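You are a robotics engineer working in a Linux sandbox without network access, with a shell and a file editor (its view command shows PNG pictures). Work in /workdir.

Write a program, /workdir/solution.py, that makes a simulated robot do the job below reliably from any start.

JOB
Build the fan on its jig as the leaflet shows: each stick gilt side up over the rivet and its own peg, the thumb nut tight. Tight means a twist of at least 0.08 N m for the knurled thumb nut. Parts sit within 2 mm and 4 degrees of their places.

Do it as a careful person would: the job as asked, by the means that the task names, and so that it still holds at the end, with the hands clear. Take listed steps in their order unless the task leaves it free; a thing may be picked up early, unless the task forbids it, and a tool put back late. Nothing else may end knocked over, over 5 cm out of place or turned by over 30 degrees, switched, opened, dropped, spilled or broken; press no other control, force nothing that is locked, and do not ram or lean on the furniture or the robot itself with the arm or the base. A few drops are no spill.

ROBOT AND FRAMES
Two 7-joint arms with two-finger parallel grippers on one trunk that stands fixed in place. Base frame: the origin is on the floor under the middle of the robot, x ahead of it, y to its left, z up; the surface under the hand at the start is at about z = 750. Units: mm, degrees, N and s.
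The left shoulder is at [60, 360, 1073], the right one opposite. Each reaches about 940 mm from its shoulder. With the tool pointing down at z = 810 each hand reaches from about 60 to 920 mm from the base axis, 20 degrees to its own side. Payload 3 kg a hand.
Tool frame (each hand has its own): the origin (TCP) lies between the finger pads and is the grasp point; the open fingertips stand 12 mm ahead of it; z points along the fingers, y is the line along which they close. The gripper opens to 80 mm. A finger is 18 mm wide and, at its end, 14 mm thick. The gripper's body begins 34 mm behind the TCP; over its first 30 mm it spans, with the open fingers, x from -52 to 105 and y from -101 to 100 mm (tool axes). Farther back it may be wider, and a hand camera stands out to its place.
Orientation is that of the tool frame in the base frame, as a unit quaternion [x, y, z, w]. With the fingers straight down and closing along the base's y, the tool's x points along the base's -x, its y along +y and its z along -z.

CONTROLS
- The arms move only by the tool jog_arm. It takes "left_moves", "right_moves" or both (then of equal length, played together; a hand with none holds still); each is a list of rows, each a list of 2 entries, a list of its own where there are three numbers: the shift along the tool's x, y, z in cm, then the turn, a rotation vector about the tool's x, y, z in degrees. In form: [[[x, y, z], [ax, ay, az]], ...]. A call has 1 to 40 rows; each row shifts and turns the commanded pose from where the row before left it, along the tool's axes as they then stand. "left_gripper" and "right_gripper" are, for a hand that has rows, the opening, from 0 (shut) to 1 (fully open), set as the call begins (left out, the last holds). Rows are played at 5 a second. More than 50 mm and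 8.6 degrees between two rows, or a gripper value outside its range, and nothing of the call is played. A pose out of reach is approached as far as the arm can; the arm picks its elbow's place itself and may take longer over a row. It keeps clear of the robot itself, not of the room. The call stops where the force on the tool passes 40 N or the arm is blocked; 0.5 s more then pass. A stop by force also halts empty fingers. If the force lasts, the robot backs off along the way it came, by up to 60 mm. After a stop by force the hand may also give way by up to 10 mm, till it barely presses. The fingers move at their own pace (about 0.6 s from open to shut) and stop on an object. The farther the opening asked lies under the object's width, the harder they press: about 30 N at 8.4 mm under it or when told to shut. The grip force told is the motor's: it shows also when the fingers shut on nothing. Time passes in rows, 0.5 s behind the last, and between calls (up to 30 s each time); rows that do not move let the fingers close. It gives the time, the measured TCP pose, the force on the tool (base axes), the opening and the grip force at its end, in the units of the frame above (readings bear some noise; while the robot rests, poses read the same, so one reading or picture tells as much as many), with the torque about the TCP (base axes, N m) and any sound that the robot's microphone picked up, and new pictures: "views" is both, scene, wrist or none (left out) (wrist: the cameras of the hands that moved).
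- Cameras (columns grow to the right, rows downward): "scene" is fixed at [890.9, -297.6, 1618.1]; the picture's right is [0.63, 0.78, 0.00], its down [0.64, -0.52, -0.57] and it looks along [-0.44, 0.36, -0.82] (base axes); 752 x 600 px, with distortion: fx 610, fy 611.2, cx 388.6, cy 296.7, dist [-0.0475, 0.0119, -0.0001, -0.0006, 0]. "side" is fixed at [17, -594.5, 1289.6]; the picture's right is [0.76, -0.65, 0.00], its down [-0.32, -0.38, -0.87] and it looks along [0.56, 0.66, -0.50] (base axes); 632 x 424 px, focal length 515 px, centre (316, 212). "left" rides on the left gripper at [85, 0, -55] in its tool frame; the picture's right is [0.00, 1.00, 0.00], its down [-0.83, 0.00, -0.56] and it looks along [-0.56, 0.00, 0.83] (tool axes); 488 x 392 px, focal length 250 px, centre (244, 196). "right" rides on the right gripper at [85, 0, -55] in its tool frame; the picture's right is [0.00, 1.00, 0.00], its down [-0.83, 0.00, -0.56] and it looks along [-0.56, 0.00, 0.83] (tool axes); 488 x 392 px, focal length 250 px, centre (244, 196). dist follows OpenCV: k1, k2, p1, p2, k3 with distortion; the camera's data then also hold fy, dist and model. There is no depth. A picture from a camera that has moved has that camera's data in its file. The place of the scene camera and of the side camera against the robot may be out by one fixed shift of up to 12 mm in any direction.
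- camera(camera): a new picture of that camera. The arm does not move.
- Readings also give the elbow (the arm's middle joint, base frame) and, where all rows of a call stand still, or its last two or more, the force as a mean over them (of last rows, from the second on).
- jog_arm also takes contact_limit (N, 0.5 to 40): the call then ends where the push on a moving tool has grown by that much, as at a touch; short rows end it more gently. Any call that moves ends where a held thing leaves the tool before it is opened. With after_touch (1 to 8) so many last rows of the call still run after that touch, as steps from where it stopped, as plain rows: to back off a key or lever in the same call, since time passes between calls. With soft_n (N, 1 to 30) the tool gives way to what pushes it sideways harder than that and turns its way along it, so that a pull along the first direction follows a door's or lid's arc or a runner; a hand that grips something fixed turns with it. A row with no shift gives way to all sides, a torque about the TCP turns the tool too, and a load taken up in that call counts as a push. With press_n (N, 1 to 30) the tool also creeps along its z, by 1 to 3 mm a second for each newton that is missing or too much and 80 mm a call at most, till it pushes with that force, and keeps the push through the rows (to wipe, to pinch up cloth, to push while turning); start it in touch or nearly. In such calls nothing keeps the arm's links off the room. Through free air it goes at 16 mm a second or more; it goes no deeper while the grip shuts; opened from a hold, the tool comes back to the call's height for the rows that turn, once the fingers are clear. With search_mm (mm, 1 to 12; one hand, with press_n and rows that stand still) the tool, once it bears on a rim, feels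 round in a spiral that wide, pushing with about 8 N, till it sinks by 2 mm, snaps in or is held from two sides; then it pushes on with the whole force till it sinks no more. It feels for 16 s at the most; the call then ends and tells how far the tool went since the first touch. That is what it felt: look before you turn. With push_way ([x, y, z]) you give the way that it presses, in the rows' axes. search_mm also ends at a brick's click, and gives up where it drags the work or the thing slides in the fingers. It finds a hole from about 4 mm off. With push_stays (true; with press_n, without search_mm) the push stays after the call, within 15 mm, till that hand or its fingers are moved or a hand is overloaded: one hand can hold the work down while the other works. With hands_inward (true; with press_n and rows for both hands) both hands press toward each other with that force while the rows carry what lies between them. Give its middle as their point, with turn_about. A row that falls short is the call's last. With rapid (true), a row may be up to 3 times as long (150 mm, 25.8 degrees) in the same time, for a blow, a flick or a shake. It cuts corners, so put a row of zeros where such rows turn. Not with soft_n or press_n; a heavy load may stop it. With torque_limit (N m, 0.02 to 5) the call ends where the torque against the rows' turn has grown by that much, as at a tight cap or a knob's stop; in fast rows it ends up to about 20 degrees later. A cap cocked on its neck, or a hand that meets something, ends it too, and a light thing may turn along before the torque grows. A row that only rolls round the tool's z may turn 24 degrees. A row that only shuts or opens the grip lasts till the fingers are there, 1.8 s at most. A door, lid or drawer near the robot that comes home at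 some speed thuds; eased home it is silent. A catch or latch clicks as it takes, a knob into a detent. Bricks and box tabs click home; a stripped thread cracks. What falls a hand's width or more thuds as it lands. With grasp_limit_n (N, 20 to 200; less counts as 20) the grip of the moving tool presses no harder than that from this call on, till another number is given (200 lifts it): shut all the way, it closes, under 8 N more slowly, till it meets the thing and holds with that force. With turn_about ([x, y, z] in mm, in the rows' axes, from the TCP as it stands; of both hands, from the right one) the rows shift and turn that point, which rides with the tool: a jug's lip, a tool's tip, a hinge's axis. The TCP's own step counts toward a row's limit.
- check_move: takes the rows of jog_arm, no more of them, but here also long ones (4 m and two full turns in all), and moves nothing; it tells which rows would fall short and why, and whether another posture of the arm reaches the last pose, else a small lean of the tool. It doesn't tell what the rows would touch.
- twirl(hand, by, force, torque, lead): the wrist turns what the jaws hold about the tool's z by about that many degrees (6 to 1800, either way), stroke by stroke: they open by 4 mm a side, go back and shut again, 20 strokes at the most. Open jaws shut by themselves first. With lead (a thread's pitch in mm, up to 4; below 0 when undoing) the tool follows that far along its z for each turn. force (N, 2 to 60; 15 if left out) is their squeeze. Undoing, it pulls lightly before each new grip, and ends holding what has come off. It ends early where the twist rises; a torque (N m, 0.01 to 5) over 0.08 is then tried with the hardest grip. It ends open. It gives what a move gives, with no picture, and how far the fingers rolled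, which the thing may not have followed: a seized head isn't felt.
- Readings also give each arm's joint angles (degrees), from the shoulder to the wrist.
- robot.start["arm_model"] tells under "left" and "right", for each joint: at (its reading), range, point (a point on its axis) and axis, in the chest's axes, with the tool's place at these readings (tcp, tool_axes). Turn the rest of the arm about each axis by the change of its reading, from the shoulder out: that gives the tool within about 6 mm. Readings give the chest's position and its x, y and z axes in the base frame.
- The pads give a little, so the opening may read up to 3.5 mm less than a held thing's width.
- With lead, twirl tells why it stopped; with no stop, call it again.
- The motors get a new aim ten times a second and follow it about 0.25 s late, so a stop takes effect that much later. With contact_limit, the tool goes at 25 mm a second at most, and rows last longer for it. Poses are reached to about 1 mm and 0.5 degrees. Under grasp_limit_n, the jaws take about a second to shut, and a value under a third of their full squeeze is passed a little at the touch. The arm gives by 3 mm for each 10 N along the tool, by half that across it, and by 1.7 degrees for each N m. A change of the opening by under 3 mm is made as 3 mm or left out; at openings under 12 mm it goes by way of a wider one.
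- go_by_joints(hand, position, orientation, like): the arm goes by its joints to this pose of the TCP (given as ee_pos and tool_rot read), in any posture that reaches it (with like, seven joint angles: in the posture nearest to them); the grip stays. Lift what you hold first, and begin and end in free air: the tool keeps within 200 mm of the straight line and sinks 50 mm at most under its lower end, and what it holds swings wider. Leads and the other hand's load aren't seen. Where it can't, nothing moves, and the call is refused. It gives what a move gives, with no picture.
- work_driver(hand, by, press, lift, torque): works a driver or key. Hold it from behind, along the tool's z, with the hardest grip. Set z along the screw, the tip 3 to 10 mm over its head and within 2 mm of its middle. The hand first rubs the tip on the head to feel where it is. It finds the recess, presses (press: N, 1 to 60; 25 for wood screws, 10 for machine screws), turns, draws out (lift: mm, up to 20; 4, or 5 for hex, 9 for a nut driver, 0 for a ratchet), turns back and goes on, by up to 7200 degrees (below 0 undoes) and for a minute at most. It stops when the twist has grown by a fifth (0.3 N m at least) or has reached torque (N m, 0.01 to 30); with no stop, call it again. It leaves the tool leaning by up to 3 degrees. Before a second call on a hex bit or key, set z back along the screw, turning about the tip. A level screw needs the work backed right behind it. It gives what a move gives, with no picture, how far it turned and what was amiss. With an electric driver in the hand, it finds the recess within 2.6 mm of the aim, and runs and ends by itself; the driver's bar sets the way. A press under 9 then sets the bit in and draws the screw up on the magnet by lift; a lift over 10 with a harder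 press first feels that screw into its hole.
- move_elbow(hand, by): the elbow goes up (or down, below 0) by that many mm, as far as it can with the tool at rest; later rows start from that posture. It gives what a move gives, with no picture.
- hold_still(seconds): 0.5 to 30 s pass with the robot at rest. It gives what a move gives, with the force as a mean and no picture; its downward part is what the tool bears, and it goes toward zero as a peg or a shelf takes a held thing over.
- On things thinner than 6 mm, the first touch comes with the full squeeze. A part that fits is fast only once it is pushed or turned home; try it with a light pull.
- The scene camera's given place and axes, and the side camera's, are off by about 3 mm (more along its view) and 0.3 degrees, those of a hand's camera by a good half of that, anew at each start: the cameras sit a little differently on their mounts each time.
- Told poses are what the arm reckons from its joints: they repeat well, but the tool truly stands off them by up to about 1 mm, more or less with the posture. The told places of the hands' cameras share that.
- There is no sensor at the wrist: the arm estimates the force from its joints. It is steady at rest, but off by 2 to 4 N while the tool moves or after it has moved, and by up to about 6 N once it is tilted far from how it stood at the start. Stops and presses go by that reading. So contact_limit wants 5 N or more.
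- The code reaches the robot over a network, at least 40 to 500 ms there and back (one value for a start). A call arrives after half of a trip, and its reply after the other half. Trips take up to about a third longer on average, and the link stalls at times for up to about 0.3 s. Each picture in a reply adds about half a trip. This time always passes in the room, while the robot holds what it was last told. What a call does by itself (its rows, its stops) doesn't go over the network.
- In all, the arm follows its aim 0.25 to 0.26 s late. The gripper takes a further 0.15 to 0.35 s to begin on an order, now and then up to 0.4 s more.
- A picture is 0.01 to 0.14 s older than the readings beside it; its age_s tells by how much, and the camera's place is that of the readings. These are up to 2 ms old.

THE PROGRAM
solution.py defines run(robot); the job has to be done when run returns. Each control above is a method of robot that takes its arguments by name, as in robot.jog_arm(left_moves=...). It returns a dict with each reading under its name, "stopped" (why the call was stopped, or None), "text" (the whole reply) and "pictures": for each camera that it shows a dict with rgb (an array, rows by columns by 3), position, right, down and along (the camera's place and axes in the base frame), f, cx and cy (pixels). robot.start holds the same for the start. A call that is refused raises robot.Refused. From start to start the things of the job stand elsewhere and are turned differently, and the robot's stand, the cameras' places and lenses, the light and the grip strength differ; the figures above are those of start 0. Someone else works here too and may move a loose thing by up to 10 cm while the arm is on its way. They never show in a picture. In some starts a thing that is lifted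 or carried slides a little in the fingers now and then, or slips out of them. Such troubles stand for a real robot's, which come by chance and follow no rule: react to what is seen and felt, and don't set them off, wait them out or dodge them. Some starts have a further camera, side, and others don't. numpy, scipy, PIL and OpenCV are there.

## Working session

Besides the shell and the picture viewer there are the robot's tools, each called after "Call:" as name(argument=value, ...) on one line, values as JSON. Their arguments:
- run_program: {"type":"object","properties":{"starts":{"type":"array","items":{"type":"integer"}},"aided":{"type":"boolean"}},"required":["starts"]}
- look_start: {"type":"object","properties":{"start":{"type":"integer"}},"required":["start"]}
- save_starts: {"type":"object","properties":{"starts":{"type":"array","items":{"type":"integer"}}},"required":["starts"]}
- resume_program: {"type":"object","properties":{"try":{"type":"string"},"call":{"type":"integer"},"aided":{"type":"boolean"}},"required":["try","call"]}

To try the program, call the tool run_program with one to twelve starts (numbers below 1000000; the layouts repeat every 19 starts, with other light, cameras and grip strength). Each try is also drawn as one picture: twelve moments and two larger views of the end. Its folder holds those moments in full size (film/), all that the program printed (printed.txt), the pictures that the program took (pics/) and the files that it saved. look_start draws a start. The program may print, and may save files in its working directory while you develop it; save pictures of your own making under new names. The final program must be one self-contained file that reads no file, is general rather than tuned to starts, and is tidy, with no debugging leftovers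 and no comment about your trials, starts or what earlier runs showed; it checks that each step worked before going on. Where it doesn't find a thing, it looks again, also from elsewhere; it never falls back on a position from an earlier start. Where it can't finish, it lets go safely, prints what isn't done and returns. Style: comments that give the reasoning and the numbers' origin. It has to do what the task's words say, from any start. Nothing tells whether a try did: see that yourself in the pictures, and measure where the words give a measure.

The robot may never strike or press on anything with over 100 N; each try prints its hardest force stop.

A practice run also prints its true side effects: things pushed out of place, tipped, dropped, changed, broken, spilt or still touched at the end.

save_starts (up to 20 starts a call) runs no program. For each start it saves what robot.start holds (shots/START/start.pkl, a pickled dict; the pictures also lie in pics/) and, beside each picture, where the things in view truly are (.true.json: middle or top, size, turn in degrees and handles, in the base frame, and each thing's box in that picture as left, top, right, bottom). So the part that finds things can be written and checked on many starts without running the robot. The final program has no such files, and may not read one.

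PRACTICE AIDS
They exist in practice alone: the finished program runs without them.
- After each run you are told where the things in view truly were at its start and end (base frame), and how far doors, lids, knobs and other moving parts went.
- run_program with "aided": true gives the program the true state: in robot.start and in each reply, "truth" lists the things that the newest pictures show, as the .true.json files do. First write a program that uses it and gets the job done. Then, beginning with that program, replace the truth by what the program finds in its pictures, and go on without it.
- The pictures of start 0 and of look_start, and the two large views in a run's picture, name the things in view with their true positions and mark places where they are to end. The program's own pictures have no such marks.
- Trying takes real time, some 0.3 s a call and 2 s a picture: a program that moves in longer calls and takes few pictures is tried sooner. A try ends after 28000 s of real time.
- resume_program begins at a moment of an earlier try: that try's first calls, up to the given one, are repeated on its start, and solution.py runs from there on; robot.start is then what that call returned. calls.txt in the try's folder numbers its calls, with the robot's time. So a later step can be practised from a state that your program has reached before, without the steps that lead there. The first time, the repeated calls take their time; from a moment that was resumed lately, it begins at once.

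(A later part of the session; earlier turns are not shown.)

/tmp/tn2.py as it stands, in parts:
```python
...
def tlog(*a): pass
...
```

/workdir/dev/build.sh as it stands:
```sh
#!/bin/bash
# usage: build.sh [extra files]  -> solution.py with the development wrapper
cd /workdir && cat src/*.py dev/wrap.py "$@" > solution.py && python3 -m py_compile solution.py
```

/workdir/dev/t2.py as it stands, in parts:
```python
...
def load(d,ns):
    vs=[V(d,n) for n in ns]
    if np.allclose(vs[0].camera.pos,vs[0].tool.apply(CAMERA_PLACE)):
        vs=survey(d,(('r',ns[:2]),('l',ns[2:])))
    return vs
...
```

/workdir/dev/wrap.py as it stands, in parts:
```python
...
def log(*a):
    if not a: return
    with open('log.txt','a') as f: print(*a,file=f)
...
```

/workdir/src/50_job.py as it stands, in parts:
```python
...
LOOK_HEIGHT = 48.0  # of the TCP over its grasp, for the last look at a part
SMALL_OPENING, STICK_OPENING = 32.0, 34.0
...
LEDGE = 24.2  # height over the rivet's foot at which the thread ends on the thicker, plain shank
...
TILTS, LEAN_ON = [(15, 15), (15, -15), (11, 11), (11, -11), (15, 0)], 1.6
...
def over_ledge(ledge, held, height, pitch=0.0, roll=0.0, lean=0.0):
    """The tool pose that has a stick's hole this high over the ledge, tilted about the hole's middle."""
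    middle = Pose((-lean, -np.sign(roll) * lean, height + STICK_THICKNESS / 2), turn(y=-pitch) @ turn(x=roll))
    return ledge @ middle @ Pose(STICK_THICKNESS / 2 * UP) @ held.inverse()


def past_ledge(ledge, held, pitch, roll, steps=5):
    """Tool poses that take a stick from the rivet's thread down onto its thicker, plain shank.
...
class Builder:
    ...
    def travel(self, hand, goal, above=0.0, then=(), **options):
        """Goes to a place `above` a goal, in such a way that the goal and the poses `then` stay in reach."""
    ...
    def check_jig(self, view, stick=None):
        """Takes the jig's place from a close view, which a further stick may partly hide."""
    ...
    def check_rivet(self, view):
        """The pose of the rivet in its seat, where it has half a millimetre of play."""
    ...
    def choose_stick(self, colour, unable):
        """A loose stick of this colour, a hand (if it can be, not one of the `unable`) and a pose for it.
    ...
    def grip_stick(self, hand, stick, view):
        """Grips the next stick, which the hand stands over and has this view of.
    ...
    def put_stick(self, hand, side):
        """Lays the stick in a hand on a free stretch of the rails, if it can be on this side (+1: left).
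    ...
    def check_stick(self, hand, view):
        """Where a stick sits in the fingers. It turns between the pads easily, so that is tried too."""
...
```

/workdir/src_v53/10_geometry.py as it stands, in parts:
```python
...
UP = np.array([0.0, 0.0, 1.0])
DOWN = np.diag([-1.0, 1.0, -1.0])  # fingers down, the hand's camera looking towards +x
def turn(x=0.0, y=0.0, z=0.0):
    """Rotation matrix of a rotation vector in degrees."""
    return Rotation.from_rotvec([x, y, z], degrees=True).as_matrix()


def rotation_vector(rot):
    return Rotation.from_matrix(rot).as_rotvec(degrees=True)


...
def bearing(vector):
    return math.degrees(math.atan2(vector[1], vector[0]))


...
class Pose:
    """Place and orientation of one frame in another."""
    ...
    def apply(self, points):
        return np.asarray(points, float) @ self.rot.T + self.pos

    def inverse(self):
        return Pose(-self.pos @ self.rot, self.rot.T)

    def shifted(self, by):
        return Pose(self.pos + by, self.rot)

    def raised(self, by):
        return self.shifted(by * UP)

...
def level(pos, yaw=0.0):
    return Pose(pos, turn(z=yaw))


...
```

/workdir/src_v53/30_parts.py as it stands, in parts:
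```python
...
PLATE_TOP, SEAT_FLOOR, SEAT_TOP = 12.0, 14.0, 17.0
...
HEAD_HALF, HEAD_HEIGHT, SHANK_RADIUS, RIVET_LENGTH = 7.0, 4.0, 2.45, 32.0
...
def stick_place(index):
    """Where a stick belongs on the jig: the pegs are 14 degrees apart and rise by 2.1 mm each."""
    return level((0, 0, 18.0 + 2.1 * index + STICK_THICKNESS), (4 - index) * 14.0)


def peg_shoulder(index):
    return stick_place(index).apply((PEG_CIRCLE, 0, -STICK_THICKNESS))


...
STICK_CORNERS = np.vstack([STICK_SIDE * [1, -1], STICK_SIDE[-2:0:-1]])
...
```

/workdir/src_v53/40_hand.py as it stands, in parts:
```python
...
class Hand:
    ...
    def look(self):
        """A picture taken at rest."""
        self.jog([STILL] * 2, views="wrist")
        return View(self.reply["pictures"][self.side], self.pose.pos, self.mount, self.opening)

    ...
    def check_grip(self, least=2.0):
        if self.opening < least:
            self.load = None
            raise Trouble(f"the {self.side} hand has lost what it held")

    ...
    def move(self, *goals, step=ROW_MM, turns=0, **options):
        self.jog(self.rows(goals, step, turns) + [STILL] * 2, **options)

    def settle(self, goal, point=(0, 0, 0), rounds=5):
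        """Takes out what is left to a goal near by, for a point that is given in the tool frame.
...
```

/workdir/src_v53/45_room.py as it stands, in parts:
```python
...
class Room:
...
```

View /tmp/m.png

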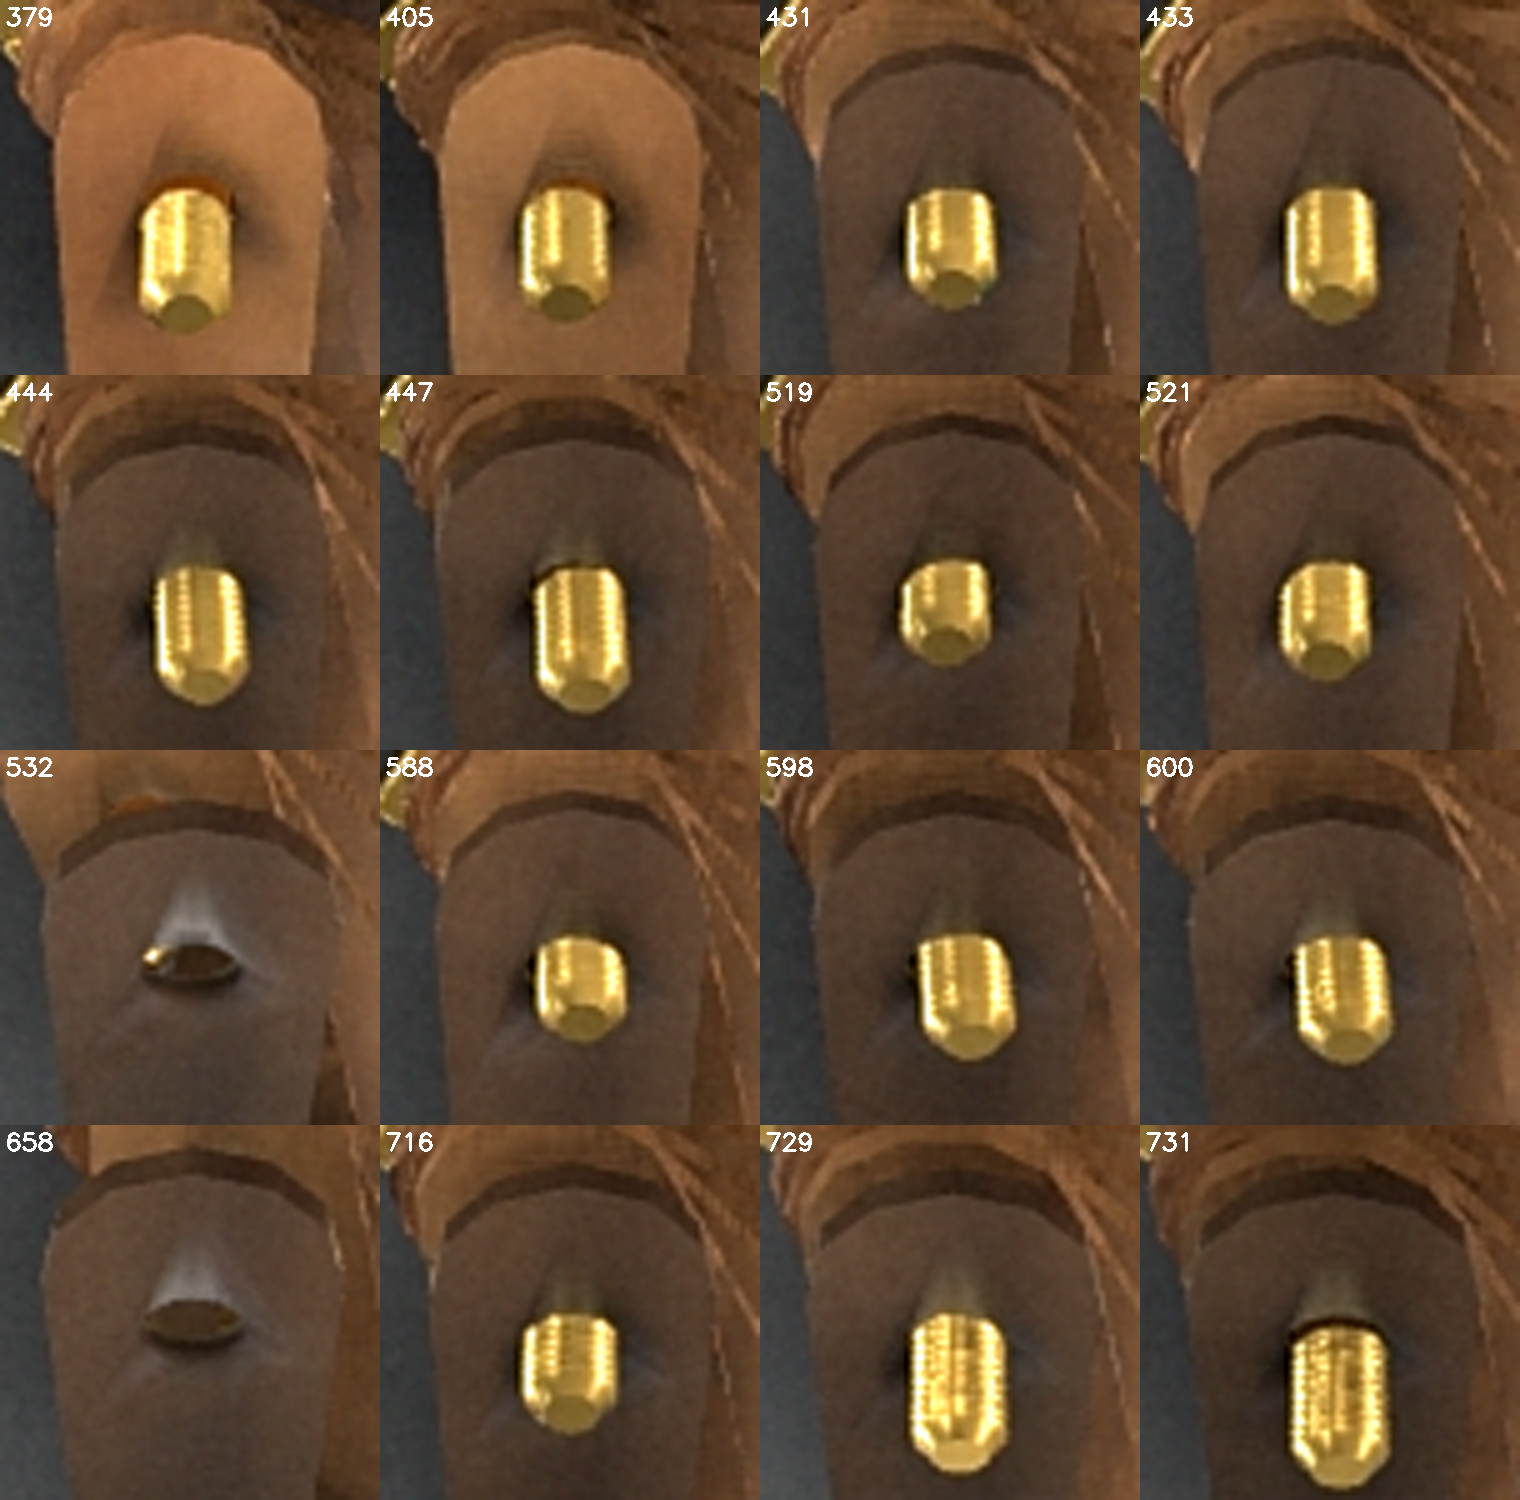

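```bash
cd /workdir && cat src/40_hand.py; sed -n 1,40p src/45_room.py; cat dev/ed.py
```

```text
# ----------------------------------------------------------------------------------------------
# Moving a hand
# ----------------------------------------------------------------------------------------------

FULL_OPENING = 80.0
FINGERTIP = 12.0           # ahead of the TCP
WRIST_MIDDLE = -45.0       # of the last joint's range, -209 to 119 degrees
ROW_MM, ROW_DEGREES = 45.0, 8.0  # just inside what a row may take


def row(shift=(0, 0, 0), spin=(0, 0, 0)):
    return [[float(mm) / 10 for mm in shift], [float(degrees) for degrees in spin]]


STILL = row()


class Trouble(Exception):
    """A step went wrong in a way that a fresh look and another go may mend."""


class OutOfReach(Trouble):
    pass


class Hand:
    def __init__(self, robot, side):
        self.robot, self.side = robot, side
        self.sign = 1 if side == "left" else -1
        self.shoulder = np.array([60.0, 360.0 * self.sign, 1073.0])
        self.mount = CAMERA_PLACE
        self.load = None  # what the hand holds, and its pose in the tool frame
        self.note(robot.start)
        self.home, self.home_joints = self.pose, self.joints

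    def note(self, reply):
        self.reply = reply
        self.pose = Pose(reply[f"{self.side}_ee_pos"],
                         Rotation.from_quat(reply[f"{self.side}_tool_rot"]).as_matrix())
        self.opening = reply[f"{self.side}_width"]
        self.force = np.array(reply[f"{self.side}_force"])
        self.joints = reply[f"{self.side}_joint angles"]
        self.stopped = reply.get("stopped")

    def jog(self, rows, opening=None, **options):
        if opening is not None:
            options[f"{self.side}_gripper"] = float(np.clip(opening / FULL_OPENING, 0, 1))
        for first in range(0, len(rows), 40):
            self.note(self.robot.jog_arm(**{f"{self.side}_moves": rows[first:first + 40],
                                            "views": "none", **options}))
            if self.stopped:
                break

    def look(self):
        """A picture taken at rest."""
        self.jog([STILL] * 2, views="wrist")
        return View(self.reply["pictures"][self.side], self.pose.pos, self.mount, self.opening)

    def set_opening(self, opening, **options):
        self.jog([STILL] * 6, opening, **options)

    def grip_edges(self, width):
        """Takes a thin thing by its edges, part way at first: fingers that miss would climb on it and wedge."""
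        wide = self.opening
        self.set_opening(width - 5.5)
        if abs(self.opening - (width - 1)) > 2.5:
            self.release(wide, -self.pose.rot[:, 2])
            raise Trouble(f"the {self.side} hand's fingers did not meet the edges")
        self.set_opening(0)

    def check_grip(self, least=2.0):
        if self.opening < least:
            self.load = None
            raise Trouble(f"the {self.side} hand has lost what it held")

    def release(self, opening, away=UP):
        self.set_opening(opening)
        self.load = None
        self.move(self.pose.shifted(40 * away), step=15)

    def hang(self, rot):
        """How far the hand, with what it holds, reaches under the TCP when it is turned so."""
        points = [finger_points(self.opening), HAND_BODY]
        if self.load:
            thing, held = self.load
            points += [held.apply(body) for body in (STICK_BODIES if thing in ORDER else thing.bodies)]
        return -(np.vstack(points) @ rot[2]).min()

    def easy_heading(self, pose, wrist=WRIST_MIDDLE):
        """The heading at which the last joint would read `wrist`: it reads against the arm's bearing."""
        return bearing(pose.pos - self.shoulder) + self.sign * wrist

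    def strain(self, pose):
        """What a pose costs the arm, on the scale of the millimetres of room that it is weighed against.

        The last joint should stay off its ends. Within 295 mm of the shoulder the elbow is folded up,
        and a wrist that passes through straight may flip over; its bend is fitted to the readings.
        """
        roll = abs(wrap(heading_and_swing(pose.rot)[0] - self.easy_heading(pose)))
        outward = (pose.pos - self.shoulder) * (1, 1, 0)
        reach = np.linalg.norm(outward)
        bend = (reach - 300) / 10 + (pose.pos[2] - 780) / 5 + 90 - angle_between(pose.rot[:, 2], outward)
        return roll / 100 + max(roll - 135, 0) / 3 + 40 * (reach < 295) + max(5 - bend, 0)

    def windings(self, goals):
        """The numbers of whole turns, best first, that can be added on the way through these goals.

        The last joint goes 164 degrees either way, and the elbow can add about 45 to that.
        """
        heading = self.easy_heading(self.pose, self.joints[6])
        for pose in (self.pose, *goals):
            heading += wrap(heading_and_swing(pose.rot)[0] - heading)
        strain = {turns: abs(heading + 360 * turns - self.easy_heading(goals[-1])) for turns in (0, -1, 1)}
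        return sorted((turns for turns in strain if strain[turns] < 210),
                      key=lambda turns: strain[turns] + 35 * abs(turns))

    def rows(self, goals, step=ROW_MM, turns=0):
        """Rows along straight legs through the goals, with whole turns added on the third or last leg."""
        rows, here = [], self.pose
        for leg, goal in enumerate(goals):
            start, (heading, swing) = here, heading_and_swing(here.rot)
            to_heading, to_swing = heading_and_swing(goal.rot)
            spin = wrap(to_heading - heading) + 360 * turns * (leg == min(2, len(goals) - 1))
            angle = abs(spin) + np.linalg.norm(to_swing - swing)
            count = max(1, math.ceil(max(start.gap(goal)[0] / step,
                                         angle / ROW_DEGREES / max(step / ROW_MM, 1))))
            for share in np.arange(1, count + 1) / count:
                there = Pose(start.pos + share * (goal.pos - start.pos),
                             turn(z=heading + share * spin) @ turn(*(swing + share * (to_swing - swing))) @ DOWN)
                change, here = here.inverse() @ there, there
                rows.append(row(change.pos, rotation_vector(change.rot)))
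        return rows

    def reaches(self, goals, turns=0):
        reply = self.robot.check_move(**{f"{self.side}_moves": self.rows(goals, 4 * ROW_MM, turns)})
        log(*(['    check',turns,reply['text'][:300]] if 'short' in reply['text'] else []))
        return f"{self.side} hand would fall short" not in reply

    def winding(self, goals):
        """The whole turns with which the hand gets through these goals; None if it doesn't."""
        return next((turns for turns in self.windings(goals) if self.reaches(goals, turns)), None)

    def move(self, *goals, step=ROW_MM, turns=0, **options):
        self.jog(self.rows(goals, step, turns) + [STILL] * 2, **options)

    def settle(self, goal, point=(0, 0, 0), rounds=5):
        """Takes out what is left to a goal near by, for a point that is given in the tool frame.

        The arm moves in steps of 1 mm and 0.5 degrees, but has half a millimetre of slack. So a step
        too far and one back end half-way between, and the readings tell when the point is there.
        """
        for count in range(rounds):
            change = self.pose.inverse() @ goal
            spin = rotation_vector(change.rot)
            spin = np.where(np.abs(spin) > 0.35, np.round(2 * spin) / 2, 0)
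            miss = change.apply(point) - turn(*spin) @ point
            near = np.abs(miss) < np.array([0.22, 0.22, 0.55]) + 0.04 * count
            if near.all() and not spin.any():
                break
            steps = np.where(near, 0, np.sign(miss) * np.maximum(np.round(np.abs(miss)), 1))
            self.jog([row(steps, spin)] + [STILL] * 2)

    def advance(self, depth, limit=7.0, **options):
        """Goes along the fingers, slowly, and stops at a touch. Tells whether there was one."""
        depth = round(depth)
        self.jog([row((0, 0, 2))] * (depth // 2) + [row((0, 0, depth % 2)), STILL], contact_limit=limit,
                 **options)
        return self.stopped is not None

    def press(self):
        """Presses lightly on what the tool has just touched. Gives the height at which it then rests."""
        self.jog([STILL] * 4, press_n=6)
        return self.pose.pos[2]

    def rest(self, free_force):
        """Makes the fingertips, which a touch may have backed off, lie on a surface with next to no force."""
        self.press()
        give = math.floor(0.3 * (self.force - free_force) @ -self.pose.rot[:, 2] + 0.1)  # 0.3 mm a newton
        self.jog([row((0, 0, -max(give, 0))), STILL, STILL])

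    def lower(self, depth, limit=7.0, step=2.0, **options):
        """Goes straight down, slowly, and stops at a touch. Tells whether there was one."""
        self.jog(self.rows([self.pose.raised(-depth)], step) + [STILL], contact_limit=limit, **options)
        return self.stopped is not None


# ----------------------------------------------------------------------------------------------
# What lies where, and how much room that leaves a hand
# ----------------------------------------------------------------------------------------------

# Heights are known to a millimetre, places to several, so room overhead counts four times.
HEADROOM = 4.0

# The lower corners and edges of the gripper's body, the block behind it, the camera and the wrist.
HAND_BODY = np.array([(x, y, z) for x in (-22, 22) for y in range(-104, 105, 26) for z in (-32, -66, -110)]
                     + [(-54, y, z) for y in (-20, 0, 20) for z in (-43, -85)]
                     + [(x, y, z) for x, z in ((60, -50), (100, -48), (115, -69)) for y in (-17, 17)]
                     + list(lathe(((46, -110), (46, -170)), 8)), float)


def finger_points(opening):
    """The fingertips, over the whole of their way from this opening to a small part."""
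    return np.array([(x, side * y, z) for x in (-9, 0, 9) for side in (1, -1) for z in (FINGERTIP, -5)
                     for y in np.linspace(8, opening / 2 + 14, 4)])


def block(pose, corners, top):
    """A convex block that stands on the table, as planes; its top is `top` over the pose's own level.

    The largest of the planes' values at a point is the point's distance.
    """
    lid = HEADROOM * wall(pose.apply(top * UP), pose.rot[:, 2])
    corners = pose.apply(np.column_stack([corners, np.zeros(len(corners))]))[:, :2]
    normals = unit(np.roll(corners, -1, axis=0) - corners)[:, ::-1] * [1, -1]
    return np.vstack([np.column_stack([normals, np.zeros(len(corners)), -np.sum(normals * corners, axis=1)]), lid])


def wall(point, normal):
    return np.append(normal, -np.dot(point, normal))[None]


def distance_to(blocks, points):
    return np.min([np.max(points @ planes[:, :3].T + planes[:, 3], axis=-1) for planes in blocks], axis=0)

class F:
    def __init__(s,name):
        import glob
        s.path=glob.glob(f'/workdir/src/{name}*.py')[0]; s.s=open(s.path).read()
    def rep(s,a,b):
        assert s.s.count(a)==1,(s.s.count(a),a)
        s.s=s.s.replace(a,b); s.save()
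    def between(s,a,b,new):
        i=s.s.index(a); j=s.s.index(b,i)
        s.s=s.s[:i]+new+s.s[j:]; s.save()
    def save(s): open(s.path,'w').write(s.s)
```

```bash
cd /workdir && sed -n 40,62p src/45_room.py; cat > dev/xlast.py <<'E'

# resume hook: the last guard is in the left hand, over the rivet
def _setup(robot):
    b=Builder(robot); b.count=8
    b.hands[0].mount=np.array([86.27,-0.38,-57.74]); b.hands[1].mount=np.array([82.59,0.05,-54.73])
    jig=level((413.6,99,758.7),0)
    b.room=Room(level((500,99,759.5),0),jig,[stick_place(i) for i in range(8)]); b.room.rivet_in=True
    hand=b.hands[0]; hand.load=("guard",Pose((44,0,8.3),DOWN))
    return b,hand
def run(robot):
    self,hand=_setup(robot); room=self.room; index=8
    view=hand.look(); held=self.check_stick(hand,view); self.check_jig(view,view.tool@held)
    foot=self.check_rivet(view).pos
    ledge=level(foot+LEDGE*UP,bearing(room.jig.apply(peg_shoulder(index))-foot))
    tlog('guard','purple','rivet')
    at=lambda h,p=0.0: over_ledge(ledge,held,h,p)
    hand.move(at(10)); hand.settle(at(10),held.pos,rounds=2); hand.move(at(3.5),step=2)
    way=past_ledge(ledge,held,15,15)
    def tell(name):
        view=hand.look(); h=self.check_stick(hand,view); s=ledge.inverse()@view.tool@h
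        print(name,'held',h.pos,rotation_vector(DOWN@h.rot),'hole',s.apply((0,0,-2)),rotation_vector(s.rot),'rigid',(ledge.inverse()@view.tool@held).apply((0,0,-2)),'f',hand.force)
    tell('on')
    for a,b in ((0,3),(3,5),(5,7),(7,8),(8,9),(9,10),(10,12),(12,15)):
        hand.move(*way[a:b]); tell(b)
E
dev/build.sh dev/xlast.py
```

```text
def height_of(blocks, points, margin=0.0):
    """The top of the highest block at each of these places."""
    points = np.asarray(points)[..., :2]
    return np.max([np.where(np.all(points @ planes[:-1, :2].T + planes[:-1, 3] < margin, axis=-1),
                            -(points @ planes[-1, :2] + planes[-1, 3]) / planes[-1, 2], 0)
                   for planes in blocks], axis=0)


class Room:
    def __init__(self, board, jig, laid):
        self.board, self.jig = board, jig
        self.laid = laid  # poses, in the jig's frame, of the sticks that are on it
        self.sticks = []  # colour and pose of the loose sticks
        self.smalls = {}  # poses of the rivet and the nut, by name, while they lie loose
        self.rivet_in, self.nut_on = True, len(laid) == len(ORDER)  # till a close look tells otherwise

    @property
    def felt(self):
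        return self.board.pos[2]

    def laid_poses(self):
```

Call:
resume_program(try="053_start12345", call=423)

```text
start 12345: the program crashed; ended at 683 s after 1 calls; force stops 0; side effects: none; picture: runs/054_start12345/film.png
truly, at the start (base frame, mm): fan jig middle [493.0, 100.0, 780.0], turned -90.0 degrees; fan rivet middle [332.0, -50.0, 775.0], turned -154.0 degrees; fan guard stick middle [373.0, 397.0, 770.0], turned 90.0 degrees; red fan stick middle [538.0, -196.0, 770.0], turned -90.0 degrees; orange fan stick middle [503.0, 397.0, 770.0], turned 90.0 degrees; yellow fan stick middle [343.0, -196.0, 770.0], turned -90.0 degrees; green fan stick middle [603.0, -196.0, 770.0], turned -90.0 degrees; teal fan stick middle [438.0, 397.0, 770.0], turned 90.0 degrees; blue fan stick middle [408.0, -196.0, 770.0], turned -90.0 degrees; purple fan stick middle [568.0, 397.0, 770.0], turned 90.0 degrees; fan guard stick middle [473.0, -196.0, 770.0], turned -90.0 degrees; knurled thumb nut middle [337.0, 126.0, 766.0], turned -148.0 degrees; fan leaflet middle [777.0, 158.0, 883.0], turned -93.0 degrees; fan kit board middle [468.0, 100.0, 759.0], turned -90.0 degrees
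truly, at the end (base frame, mm): fan jig middle [493.0, 100.0, 780.0], turned -90.0 degrees; fan rivet middle [413.0, 100.0, 789.0], turned 180.0 degrees; fan guard stick middle [458.0, 167.0, 779.0], turned 56.0 degrees; red fan stick middle [473.0, 154.0, 781.0], turned 42.0 degrees; orange fan stick middle [485.0, 138.0, 783.0], turned 28.0 degrees; yellow fan stick middle [492.0, 119.0, 785.0], turned 14.0 degrees; green fan stick middle [494.0, 100.0, 787.0], turned 0.0 degrees; teal fan stick middle [492.0, 80.0, 789.0], turned -14.0 degrees; blue fan stick middle [485.0, 61.0, 791.0], turned -28.0 degrees; purple fan stick middle [473.0, 45.0, 793.0], turned -42.0 degrees; fan guard stick middle [462.0, 397.0, 770.0], turned 90.0 degrees; knurled thumb nut middle [337.0, 126.0, 766.0], turned -148.0 degrees; fan kit board middle [468.0, 100.0, 759.0], turned -90.0 degrees; fan leaflet middle [777.0, 158.0, 883.0], turned -93.0 degrees
Traceback (most recent call last):
  File "solution.py", line 2091, in run
    view=hand.look(); held=self.check_stick(hand,view); self.check_jig(view,view.tool@held)
                           ~~~~~~~~~~~~~~~~^^^^^^^^^^^
  File "solution.py", line 1807, in check_stick
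    raise Trouble(f"the {colour} stick has slid in the fingers")
<run_path>.Trouble: the guard stick has slid in the fingers
```

```bash
cd /workdir && cat runs/053_start12345/pics/424_left.json; echo; wc -l runs/053_start12345/calls.txt; head -12 runs/053_start12345/calls.txt; ls runs/053_start12345/pics | head -20 | tr '\n' ' '; ls runs/053_start12345/pics | tail -2; python3 - <<'E'
import glob
L=[l.split() for l in open('/workdir/runs/053_start12345/calls.txt') if l[0].isdigit()]
print(' '.join(f"{l[0]}:{l[1]}{l[3][0]}" for l in L[325:392]))
E
```

```text
{"position": [399.1, 122.0, 878.0], "right": [0.8321, 0.5548, -0.0006], "down": [0.4559, -0.6831, 0.5705], "along": [0.3161, -0.475, -0.8212], "f": 250.0, "cx": 244.0, "cy": 196.0, "age_s": 0.049}
748 runs/053_start12345/calls.txt
1 2.0 s jog_arm
2 2.9 s jog_arm
3 5.0 s jog_arm
4 5.9 s jog_arm
5 8.0 s jog_arm
6 8.9 s jog_arm
7 11.6 s jog_arm
8 12.5 s jog_arm
9 14.6 s jog_arm
10 15.5 s jog_arm
11 18.1 s jog_arm
12 19.1 s jog_arm
000_left.json 000_left.png 000_right.json 000_right.png 000_scene.json 000_scene.png 000_side.json 000_side.png 002_right.json 002_right.png 004_right.json 004_right.png 007_left.json 007_left.png 010_left.json 010_left.png 012_left.json 012_left.png 015_left.json 015_left.png 806_left.json
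806_left.png
326:540.0j 327:540.1c 328:543.5j 329:544.4j 330:545.7j 331:547.5j 332:547.6c 333:551.5j 334:552.5j 335:553.7j 336:555.1j 337:557.3j 338:558.8j 339:559.8j 340:560.1c 341:560.1c 342:565.5j 343:566.5j 344:566.9c 345:568.3j 346:569.9j 347:572.0j 348:573.8j 349:575.2j 350:575.3c 351:580.4j 352:581.4j 353:582.7j 354:583.9j 355:585.0j 356:586.8j 357:586.9c 358:590.8j 359:591.8j 360:593.0j 361:594.4j 362:596.6j 363:598.1j 364:599.1j 365:599.4c 366:599.5c 367:603.0j 368:604.0j 369:604.4c 370:605.8j 371:607.4j 372:609.5j 373:611.3j 374:612.7j 375:612.8c 376:615.5j 377:616.5j 378:617.8j 379:619.0j 380:620.1j 381:621.7j 382:621.8c 383:625.7j 384:626.7j 385:628.0j 386:629.0j 387:631.0j 388:631.1c 389:633.1j 390:634.0j 391:635.3j 392:636.5j
```

```bash
cd /workdir && python3 - <<'E'
import glob
ns=sorted(int(f.split('/')[-1][:3]) for f in glob.glob('/workdir/runs/053_start12345/pics/*.png') if '000_' not in f)
L={int(l.split()[0]):float(l.split()[1]) for l in open('/workdir/runs/053_start12345/calls.txt') if l[0].isdigit()}
for k,n in enumerate(ns):
    if n in (2,4,7,10,397,405,414,424,431,433,437,806): print(k,n,[(c,round(L[c]-L[c-1],1)) for c in (n-k,) if c in L and c>1])
print(len(ns),max(L))
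print(' '.join(f"{c}:{L[c]-L[c-1]:.1f}" for c in range(372,410)))
E
```

```text
0 2 [(2, 0.9)]
1 4 [(3, 2.1)]
2 7 [(5, 2.1)]
3 10 [(7, 2.7)]
58 397 [(339, 1.0)]
59 405 [(346, 1.6)]
61 414 [(353, 1.3)]
62 424 [(362, 2.2)]
63 431 [(368, 1.0)]
64 433 [(369, 0.4)]
65 437 [(372, 2.1)]
136 806 [(670, 4.0)]
137 748
372:2.1 373:1.8 374:1.4 375:0.1 376:2.7 377:1.0 378:1.3 379:1.2 380:1.1 381:1.6 382:0.1 383:3.9 384:1.0 385:1.3 386:1.0 387:2.0 388:0.1 389:2.0 390:0.9 391:1.3 392:1.2 393:1.2 394:1.7 395:0.1 396:4.0 397:0.9 398:1.4 399:0.9 400:2.1 401:0.1 402:1.9 403:1.0 404:1.3 405:1.1 406:1.2 407:1.8 408:0.0 409:4.0
```

```bash
cd /workdir && python3 - <<'E'
import glob
ns=sorted(int(f.split('/')[-1][:3]) for f in glob.glob('/workdir/runs/053_start12345/pics/*.png') if '000_' not in f)
R=[l.split() for l in open('/workdir/runs/053_start12345/calls.txt') if l[0].isdigit()]
L={int(l[0]):(float(l[1]),l[3]) for l in R}
looks=[c for c in L if c>1 and L[c][1]=='jog_arm' and 0.85<L[c][0]-L[c-1][0]<1.05]
print(len(looks),len(ns))
print(list(zip(ns,looks))[50:75])
print(list(zip(ns[::-1],looks[::-1]))[65:80])
E
```

```text
139 137
[(347, 304), (354, 311), (360, 316), (364, 320), (373, 329), (379, 334), (384, 339), (388, 343), (397, 352), (405, 359), (410, 364), (414, 368), (424, 377), (431, 384), (433, 386), (437, 390), (444, 397), (447, 399), (451, 403), (458, 410), (460, 412), (464, 416), (478, 417), (480, 429), (482, 431)]
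[(464, 429), (460, 417), (458, 416), (451, 412), (447, 410), (444, 403), (437, 399), (433, 397), (431, 390), (424, 386), (414, 384), (410, 377), (405, 368), (397, 364), (388, 359)]
```

Call:
resume_program(try="053_start12345", call=376)

```text
start 12345: the program ran to its end; ended at 642 s after 22 calls; force stops 0; side effects: fan stick8 is still touched; picture: runs/055_start12345/film.png
truly, at the start (base frame, mm): fan jig middle [493.0, 100.0, 780.0], turned -90.0 degrees; fan rivet middle [332.0, -50.0, 775.0], turned -154.0 degrees; fan guard stick middle [373.0, 397.0, 770.0], turned 90.0 degrees; red fan stick middle [538.0, -196.0, 770.0], turned -90.0 degrees; orange fan stick middle [503.0, 397.0, 770.0], turned 90.0 degrees; yellow fan stick middle [343.0, -196.0, 770.0], turned -90.0 degrees; green fan stick middle [603.0, -196.0, 770.0], turned -90.0 degrees; teal fan stick middle [438.0, 397.0, 770.0], turned 90.0 degrees; blue fan stick middle [408.0, -196.0, 770.0], turned -90.0 degrees; purple fan stick middle [568.0, 397.0, 770.0], turned 90.0 degrees; fan guard stick middle [473.0, -196.0, 770.0], turned -90.0 degrees; knurled thumb nut middle [337.0, 126.0, 766.0], turned -148.0 degrees; fan leaflet middle [777.0, 158.0, 883.0], turned -93.0 degrees; fan kit board middle [468.0, 100.0, 759.0], turned -90.0 degrees
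truly, at the end (base frame, mm): fan jig middle [493.0, 100.0, 780.0], turned -90.0 degrees; fan rivet middle [413.0, 100.0, 789.0], turned 180.0 degrees; fan guard stick middle [458.0, 167.0, 779.0], turned 56.0 degrees; red fan stick middle [473.0, 154.0, 781.0], turned 42.0 degrees; orange fan stick middle [485.0, 138.0, 783.0], turned 28.0 degrees; yellow fan stick middle [492.0, 120.0, 785.0], turned 14.0 degrees; green fan stick middle [494.0, 100.0, 787.0], turned 0.0 degrees; teal fan stick middle [492.0, 80.0, 789.0], turned -14.0 degrees; blue fan stick middle [484.0, 62.0, 791.0], turned -28.0 degrees; purple fan stick middle [473.0, 45.0, 793.0], turned -42.0 degrees; fan guard stick middle [458.0, 32.0, 797.0], turned -56.0 degrees; knurled thumb nut middle [337.0, 126.0, 766.0], turned -148.0 degrees; fan kit board middle [468.0, 100.0, 759.0], turned -90.0 degrees; fan leaflet middle [777.0, 158.0, 883.0], turned -93.0 degrees
on held [43.56  0.01  7.95] [-0.05  1.08 -0.01] hole [-0.19 -0.02  3.2 ] [-0.1   0.6  -0.18] rigid [-0.18 -0.02  2.8 ] f [-1.1  1.1 -1. ]
3 held [43.63  0.01  7.83] [0.05 1.15 0.  ] hole [-1.28 -1.25  4.09] [ 8.92 -8.25  1.03] rigid [-1.11 -1.17  3.58] f [-1.4  1.5 -1.8]
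5 held [43.57  0.01  7.81] [ 0.16  1.18 -0.  ] hole [-1.02 -0.92  4.12] [ 15.09 -14.29   2.  ] rigid [-0.85 -0.78  3.61] f [-1.5  2.2 -1.5]
7 held [43.5   0.01  7.95] [ 0.17  1.13 -0.01] hole [-2.15 -1.66  2.8 ] [ 14.83 -13.91   1.91] rigid [-2.09 -1.56  2.4 ] f [-1.4  1.8 -1.2]
8 held [42.59  0.08  8.14] [ 0.02  1.26 -0.05] hole [ 0.08 -1.5   0.95] [ 14.64 -14.26   1.96] rigid [-0.77 -1.51  0.46] f [-1.9  1.5 -1.4]
9 held [42.38  0.16  7.73] [ 0.11  2.28 -0.2 ] hole [-0.57 -1.49  0.86] [ 14.83 -12.63   2.35] rigid [-1.49 -1.48 -0.06] f [-2.5  1.4 -1.8]
10 held [42.2   0.21  6.87] [-0.09  3.86 -0.25] hole [-0.73 -1.26  0.33] [ 14.56 -11.52   1.97] rigid [-1.54 -1.07 -1.44] f [-0.9  2.7 -1.5]
12 held [42.92  0.46  2.1 ] [-1.94 10.31 -0.44] hole [-1.61 -2.03  4.13] [ 7.43 -0.87  1.22] rigid [-0.7  -1.36 -2.08] f [-2.3  1.8 -2.1]
15 held [43.42 -0.01  4.64] [-1.96  6.02  0.23] hole [-0.52 -0.19  1.55] [-2.21  1.6   0.01] rigid [-0.19 -0.11 -2.17] f [-0.8 -0.1 -0.3]
```

```bash
cd /workdir && cp -r src src_v53_bak 2>/dev/null; ls -d src_v53*; cat > /tmp/hk.py <<'E'
s=open('/workdir/dev/xlast.py').read()
s=s[:s.index('def run(robot)')]
open('/workdir/dev/xlast0.py','w').write(s)
E
python3 /tmp/hk.py; cat > dev/xl1.py <<'E'
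TAIL=np.column_stack([STICK_CORNERS,np.zeros(len(STICK_CORNERS))])[STICK_CORNERS[:,0]<0]
def past2(ledge,held,pitch,roll,floor,keep=1.0,steps=5):
    shares=np.arange(1,steps+1)/steps
    way=([(3.5,k*pitch,k*roll,k*LEAN_ON) for k in shares]+[(3.5-4.9*k,pitch,roll,LEAN_ON) for k in shares]
         +[(-2.2+0.8*k,4+k*(pitch-4),k*roll,min(1,keep*k)*LEAN_ON) for k in 1-shares])
    out=[]
    for h,p,r,l in way:
        drop=-(TAIL@(turn(y=-p)@turn(x=r))[2]).min()
        out.append(over_ledge(ledge,held,max(h,floor+drop),p,r,l))
    return out
def run(robot):
    self,hand=_setup(robot); room=self.room; index=8
    for dx,dy,keep in [(0,0,1.5),(0,0,1.0),(0.7,0,1.5),(-0.7,0,1.5),(0,0.7,1.5),(0,-0.7,1.5),(0.6,0.6,1.5),(-0.6,-0.6,1.5)]:
        view=hand.look(); held=self.check_stick(hand,view); self.check_jig(view,view.tool@held)
        foot=self.check_rivet(view).pos
        ledge0=level(foot+LEDGE*UP,bearing(room.jig.apply(peg_shoulder(index))-foot))
        ledge=ledge0@Pose((dx,dy,0))
        at=lambda h,p=0.0: over_ledge(ledge,held,h,p)
        hand.move(at(10)); hand.settle(at(10),held.pos,rounds=2); hand.move(at(3.5),step=2)
        def tell(name):
            view=hand.look(); h=self.check_stick(hand,view); s=ledge0.inverse()@view.tool@h
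            print(name,'pitch',rotation_vector(DOWN@h.rot)[1].round(1),'hole',s.apply((0,0,-2)).round(1),end='; '); return s.apply((0,0,-2))[2]
        print(dx,dy,keep,'p0',rotation_vector(DOWN@held.rot)[1].round(1),end=' ')
        hand.move(*past2(ledge,held,15,15,-3.5,keep)); z=tell('')
        for _ in range(3):
            if z<-1.5: break
            hand.move(hand.pose.raised(-1.5)); z0,z=z,tell('+')
            if z0-z<0.5: break
        print()
        held=hand.load[1]; ledge=ledge0
        hand.move(at(z),at(1),at(12),step=2); hand.move(at(RIVET_LENGTH-LEDGE+8).shifted(14*ledge.rot[:,0]))
        if abs(rotation_vector(DOWN@held.rot)[1])>13: break
E
dev/build.sh dev/xlast0.py dev/xl1.py
```

```text
src_v53
src_v53_bak
```

Call:
resume_program(try="053_start12345", call=376)

```text
start 12345: the program ran to its end; ended at 675 s after 39 calls; force stops 0; side effects: fan stick8 is still touched; picture: runs/056_start12345/film.png
truly, at the start (base frame, mm): fan jig middle [493.0, 100.0, 780.0], turned -90.0 degrees; fan rivet middle [332.0, -50.0, 775.0], turned -154.0 degrees; fan guard stick middle [373.0, 397.0, 770.0], turned 90.0 degrees; red fan stick middle [538.0, -196.0, 770.0], turned -90.0 degrees; orange fan stick middle [503.0, 397.0, 770.0], turned 90.0 degrees; yellow fan stick middle [343.0, -196.0, 770.0], turned -90.0 degrees; green fan stick middle [603.0, -196.0, 770.0], turned -90.0 degrees; teal fan stick middle [438.0, 397.0, 770.0], turned 90.0 degrees; blue fan stick middle [408.0, -196.0, 770.0], turned -90.0 degrees; purple fan stick middle [568.0, 397.0, 770.0], turned 90.0 degrees; fan guard stick middle [473.0, -196.0, 770.0], turned -90.0 degrees; knurled thumb nut middle [337.0, 126.0, 766.0], turned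 -148.0 degrees; fan leaflet middle [777.0, 158.0, 883.0], turned -93.0 degrees; fan kit board middle [468.0, 100.0, 759.0], turned -90.0 degrees
truly, at the end (base frame, mm): fan jig middle [493.0, 100.0, 780.0], turned -90.0 degrees; fan rivet middle [413.0, 99.0, 789.0], turned 180.0 degrees; fan guard stick middle [458.0, 167.0, 779.0], turned 56.0 degrees; red fan stick middle [474.0, 154.0, 781.0], turned 42.0 degrees; orange fan stick middle [485.0, 137.0, 783.0], turned 28.0 degrees; yellow fan stick middle [492.0, 119.0, 785.0], turned 14.0 degrees; green fan stick middle [494.0, 100.0, 787.0], turned 1.0 degrees; teal fan stick middle [492.0, 80.0, 789.0], turned -14.0 degrees; blue fan stick middle [485.0, 61.0, 791.0], turned -28.0 degrees; purple fan stick middle [474.0, 44.0, 793.0], turned -42.0 degrees; fan guard stick middle [467.0, 20.0, 814.0], turned -56.0 degrees; knurled thumb nut middle [337.0, 126.0, 766.0], turned -148.0 degrees; fan kit board middle [468.0, 100.0, 759.0], turned -90.0 degrees; fan leaflet middle [777.0, 158.0, 883.0], turned -93.0 degrees
0 0 1.5 p0 0.4  pitch 6.1 hole [-0.5 -0.   1.4]; + pitch 5.0 hole [-0.2 -0.1 -0.7]; + pitch 4.2 hole [ 1.  -0.1 -2.9]; 
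0 0 1.0 p0 4.3  pitch 10.4 hole [1.3 0.3 5. ]; + pitch 10.0 hole [1.  0.2 4. ]; + pitch 9.5 hole [1.3 0.7 2.7]; + pitch 9.3 hole [1.4 1.  2.1]; 
0.7 0 1.5 p0 9.4  pitch 12.8 hole [ 1.  -0.1  0.3]; + pitch 13.6 hole [0.3 0.2 0.1];
```

```bash
cd /workdir && rm -rf src_v53_bak; python3 - <<'E'
s=open('/workdir/dev/xl1.py').read()
s=s[:s.index('def run(robot)')]
open('/workdir/dev/xl0.py','w').write(s)
E
cat > dev/xl2.py <<'E'
def run(robot):
    self,hand=_setup(robot); room=self.room; index=8
    view=hand.look(); held=self.check_stick(hand,view); self.check_jig(view,view.tool@held)
    foot=self.check_rivet(view).pos
    ledge=level(foot+LEDGE*UP,bearing(room.jig.apply(peg_shoulder(index))-foot))
    at=lambda h,p=0.0: over_ledge(ledge,held,h,p)
    hand.move(at(10)); hand.settle(at(10),held.pos,rounds=2); hand.move(at(3.5),step=2)
    way=past2(ledge,held,15,15,-3.5,1.5,steps=15)
    def tell(name):
        view=hand.look(); h=self.check_stick(hand,view); s=ledge.inverse()@view.tool@h
        print(name,'held',h.pos.round(1),rotation_vector(DOWN@h.rot).round(1),'hole',s.apply((0,0,-2)).round(1),rotation_vector(s.rot).round(1),'rigid',(ledge.inverse()@view.tool@held).apply((0,0,-2)).round(1),'f',hand.force)
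    for a,b in ((0,30),(30,31),(31,32),(32,33),(33,34),(34,36),(36,38),(38,41),(41,45)):
        hand.move(*way[a:b]); tell(b)
E
dev/build.sh dev/xlast0.py dev/xl0.py dev/xl2.py
```

```text
(no output)
```

Call:
resume_program(try="053_start12345", call=376)

```text
start 12345: the program ran to its end; ended at 649 s after 23 calls; force stops 0; side effects: fan stick8 is still touched; picture: runs/057_start12345/film.png
truly, at the start (base frame, mm): fan jig middle [493.0, 100.0, 780.0], turned -90.0 degrees; fan rivet middle [332.0, -50.0, 775.0], turned -154.0 degrees; fan guard stick middle [373.0, 397.0, 770.0], turned 90.0 degrees; red fan stick middle [538.0, -196.0, 770.0], turned -90.0 degrees; orange fan stick middle [503.0, 397.0, 770.0], turned 90.0 degrees; yellow fan stick middle [343.0, -196.0, 770.0], turned -90.0 degrees; green fan stick middle [603.0, -196.0, 770.0], turned -90.0 degrees; teal fan stick middle [438.0, 397.0, 770.0], turned 90.0 degrees; blue fan stick middle [408.0, -196.0, 770.0], turned -90.0 degrees; purple fan stick middle [568.0, 397.0, 770.0], turned 90.0 degrees; fan guard stick middle [473.0, -196.0, 770.0], turned -90.0 degrees; knurled thumb nut middle [337.0, 126.0, 766.0], turned -148.0 degrees; fan leaflet middle [777.0, 158.0, 883.0], turned -93.0 degrees; fan kit board middle [468.0, 100.0, 759.0], turned -90.0 degrees
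truly, at the end (base frame, mm): fan jig middle [493.0, 100.0, 780.0], turned -90.0 degrees; fan rivet middle [413.0, 100.0, 789.0], turned 180.0 degrees; fan guard stick middle [458.0, 167.0, 779.0], turned 56.0 degrees; red fan stick middle [473.0, 154.0, 781.0], turned 42.0 degrees; orange fan stick middle [485.0, 138.0, 783.0], turned 28.0 degrees; yellow fan stick middle [491.0, 119.0, 785.0], turned 14.0 degrees; green fan stick middle [494.0, 100.0, 787.0], turned 0.0 degrees; teal fan stick middle [491.0, 80.0, 789.0], turned -14.0 degrees; blue fan stick middle [484.0, 62.0, 791.0], turned -28.0 degrees; purple fan stick middle [473.0, 45.0, 793.0], turned -42.0 degrees; fan guard stick middle [458.0, 32.0, 799.0], turned -56.0 degrees; knurled thumb nut middle [337.0, 126.0, 766.0], turned -148.0 degrees; fan kit board middle [468.0, 100.0, 759.0], turned -90.0 degrees; fan leaflet middle [777.0, 158.0, 883.0], turned -93.0 degrees
30 held [43.6  0.   8. ] [ 0.2  1.  -0.1] hole [-1.9 -1.7  0.8] [ 14.7 -13.9   2. ] rigid [-1.8 -1.6  0.4] f [-0.2  1.1 -0.1]
31 held [43.6  0.   7.8] [-0.   1.2 -0.1] hole [-2.  -1.8  0.9] [ 13.9 -13.8   2. ] rigid [-1.8 -1.7  0.4] f [-0.8  1.7 -2.3]
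32 held [43.8  0.1  7. ] [-0.2  2.3 -0.2] hole [-1.7 -1.6  0.7] [ 12.8 -11.7   1.6] rigid [-1.1 -1.4 -0.6] f [-1.1  1.9 -1.4]
33 held [43.5  0.1  7.2] [ 0.   2.3 -0.2] hole [-1.5 -1.3  1.4] [ 12.  -10.8   1. ] rigid [-1.2 -1.2  0.2] f [-0.6  1.1 -2. ]
34 held [43.6  0.1  7.1] [-0.   2.3 -0.2] hole [-1.5 -1.5  0.8] [ 10.9 -10.2   1.1] rigid [-1.1 -1.3 -0.4] f [-2.2  1.3 -2.5]
36 held [43.6  0.1  7.1] [-0.1  2.3 -0.2] hole [-1.8 -2.1  0.7] [ 8.8 -8.3  0.9] rigid [-1.5 -2.1 -0.6] f [-1.3  1.4 -0.9]
38 held [43.5  0.1  6.7] [-0.1  3.  -0.1] hole [-1.7 -1.4  0.4] [ 6.5 -6.9  0.6] rigid [-1.4 -1.3 -1.2] f [-1.3  0.  -0.1]
41 held [43.4  0.2  5.7] [-0.   4.7 -0.1] hole [-0.3 -0.3  0.4] [ 3.7 -2.5  0.2] rigid [-0.  -0.2 -2.3] f [-1.9  1.3 -0.9]
45 held [43.5  0.1  5.8] [ 0.1  4.5 -0. ] hole [-0.5 -0.3  0.5] [ 0.2 -0.1  0. ] rigid [-0.3 -0.4 -2.1] f [-0.8  0.3 -1.9]
```

```bash
cd /workdir && cat > dev/xl3.py <<'E'
def past3(ledge,held,pitch,roll,lean,floor,keep,steps=5):
    shares=np.arange(1,steps+1)/steps
    way=([(3.5,k*pitch,k*roll,k*lean) for k in shares]+[(3.5-4.9*k,pitch,roll,lean) for k in shares]
         +[(-2.2+0.8*k,4+k*(pitch-4),k*roll,min(1,keep*k)*lean) for k in 1-shares])
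    out=[]
    for h,p,r,l in way:
        drop=-(TAIL@(turn(y=-p)@turn(x=r))[2]).min()
        out.append(over_ledge(ledge,held,max(h,floor+drop),p,r,l))
    return out
def regrip(self,hand):
    self.put_stick(hand,1)
    stick,hand,tool=self.choose_stick('guard',[self.hands[1]])
    self.travel(hand,tool,above=LOOK_HEIGHT,opening=STICK_OPENING)
    self.grip_stick(hand,stick,hand.look()); hand.move(hand.pose.raised(10),step=5); hand.check_grip()
def trial(self,hand,way,rng):
    room=self.room; index=self.count; held=hand.load[1]
    ledge=room.jig@level((0,0,SEAT_FLOOR+LEDGE),stick_place(index).yaw)
    at=lambda h,p=0.0: over_ledge(ledge,held,h,p)
    self.travel(hand,at(RIVET_LENGTH-LEDGE+8).shifted(14*ledge.rot[:,0]+np.append(rng.uniform(-.5,.5,2),0)))
    view=hand.look(); held=self.check_stick(hand,view); self.check_jig(view,view.tool@held)
    foot=self.check_rivet(view).pos
    ledge=level(foot+LEDGE*UP,bearing(room.jig.apply(peg_shoulder(index))-foot))
    hand.move(at(10)); hand.settle(at(10),held.pos,rounds=2); hand.move(at(3.5),step=2)
    p0=rotation_vector(DOWN@held.rot)[1]
    def tell():
        view=hand.look(); h=self.check_stick(hand,view); return (ledge.inverse()@view.tool@h).apply((0,0,-2))[2]
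    hand.move(*way(ledge,held)); z=tell(); zs=[z]; tip=rotation_vector(DOWN@hand.load[1].rot)[1]-p0
    for _ in range(4):
        if z<-1.2: break
        hand.move(hand.pose.raised(-1.5)); z0,z=z,tell(); zs.append(z)
        if z0-z<0.5: break
    held=hand.load[1]
    hand.move(at(z),at(1),at(12),step=2); hand.move(at(RIVET_LENGTH-LEDGE+8).shifted(14*ledge.rot[:,0]))
    return zs,tip
def experiment(self,hand,V,reps):
    rng=np.random.default_rng(1); res={k:[] for k in V}
    try:
        for rep in range(reps):
            for k,way in V.items():
                if abs(rotation_vector(DOWN@hand.load[1].rot)[1])>5 or abs(hand.load[1].pos[0]-44)>4: regrip(self,hand)
                zs,tip=trial(self,hand,way,rng); log('RES',k,np.round(zs,1),round(tip,1))
                res[k].append(('Y' if zs[-1]<-1.2 else 'n')+f'{zs[0]:.1f}/{tip:.0f}')
    except Exception as e: print('ended',repr(e))
    for k in res: print(k,*res[k])
E
cat > dev/xl4.py <<'E'
def run(robot):
    self,hand=_setup(robot); self.room.board=level((468,100,758.7),0)
    V={str(v):(lambda l,h,v=v: past3(l,h,*v)) for v in [(15,15,1.6,-9,1),(11,11,1.6,-3.5,1.5),(11,-11,1.6,-3.5,1.5),(15,0,1.6,-3.5,1.5),(15,-15,1.6,-3.5,1.5),(11,11,2.5,-3.5,1.5),(11,11,0.9,-3.5,1.5),(11,11,1.6,-9,1)]}
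    experiment(self,hand,V,5)
E
dev/build.sh dev/xlast0.py dev/xl0.py dev/xl3.py dev/xl4.py
```

```text
(no output)
```

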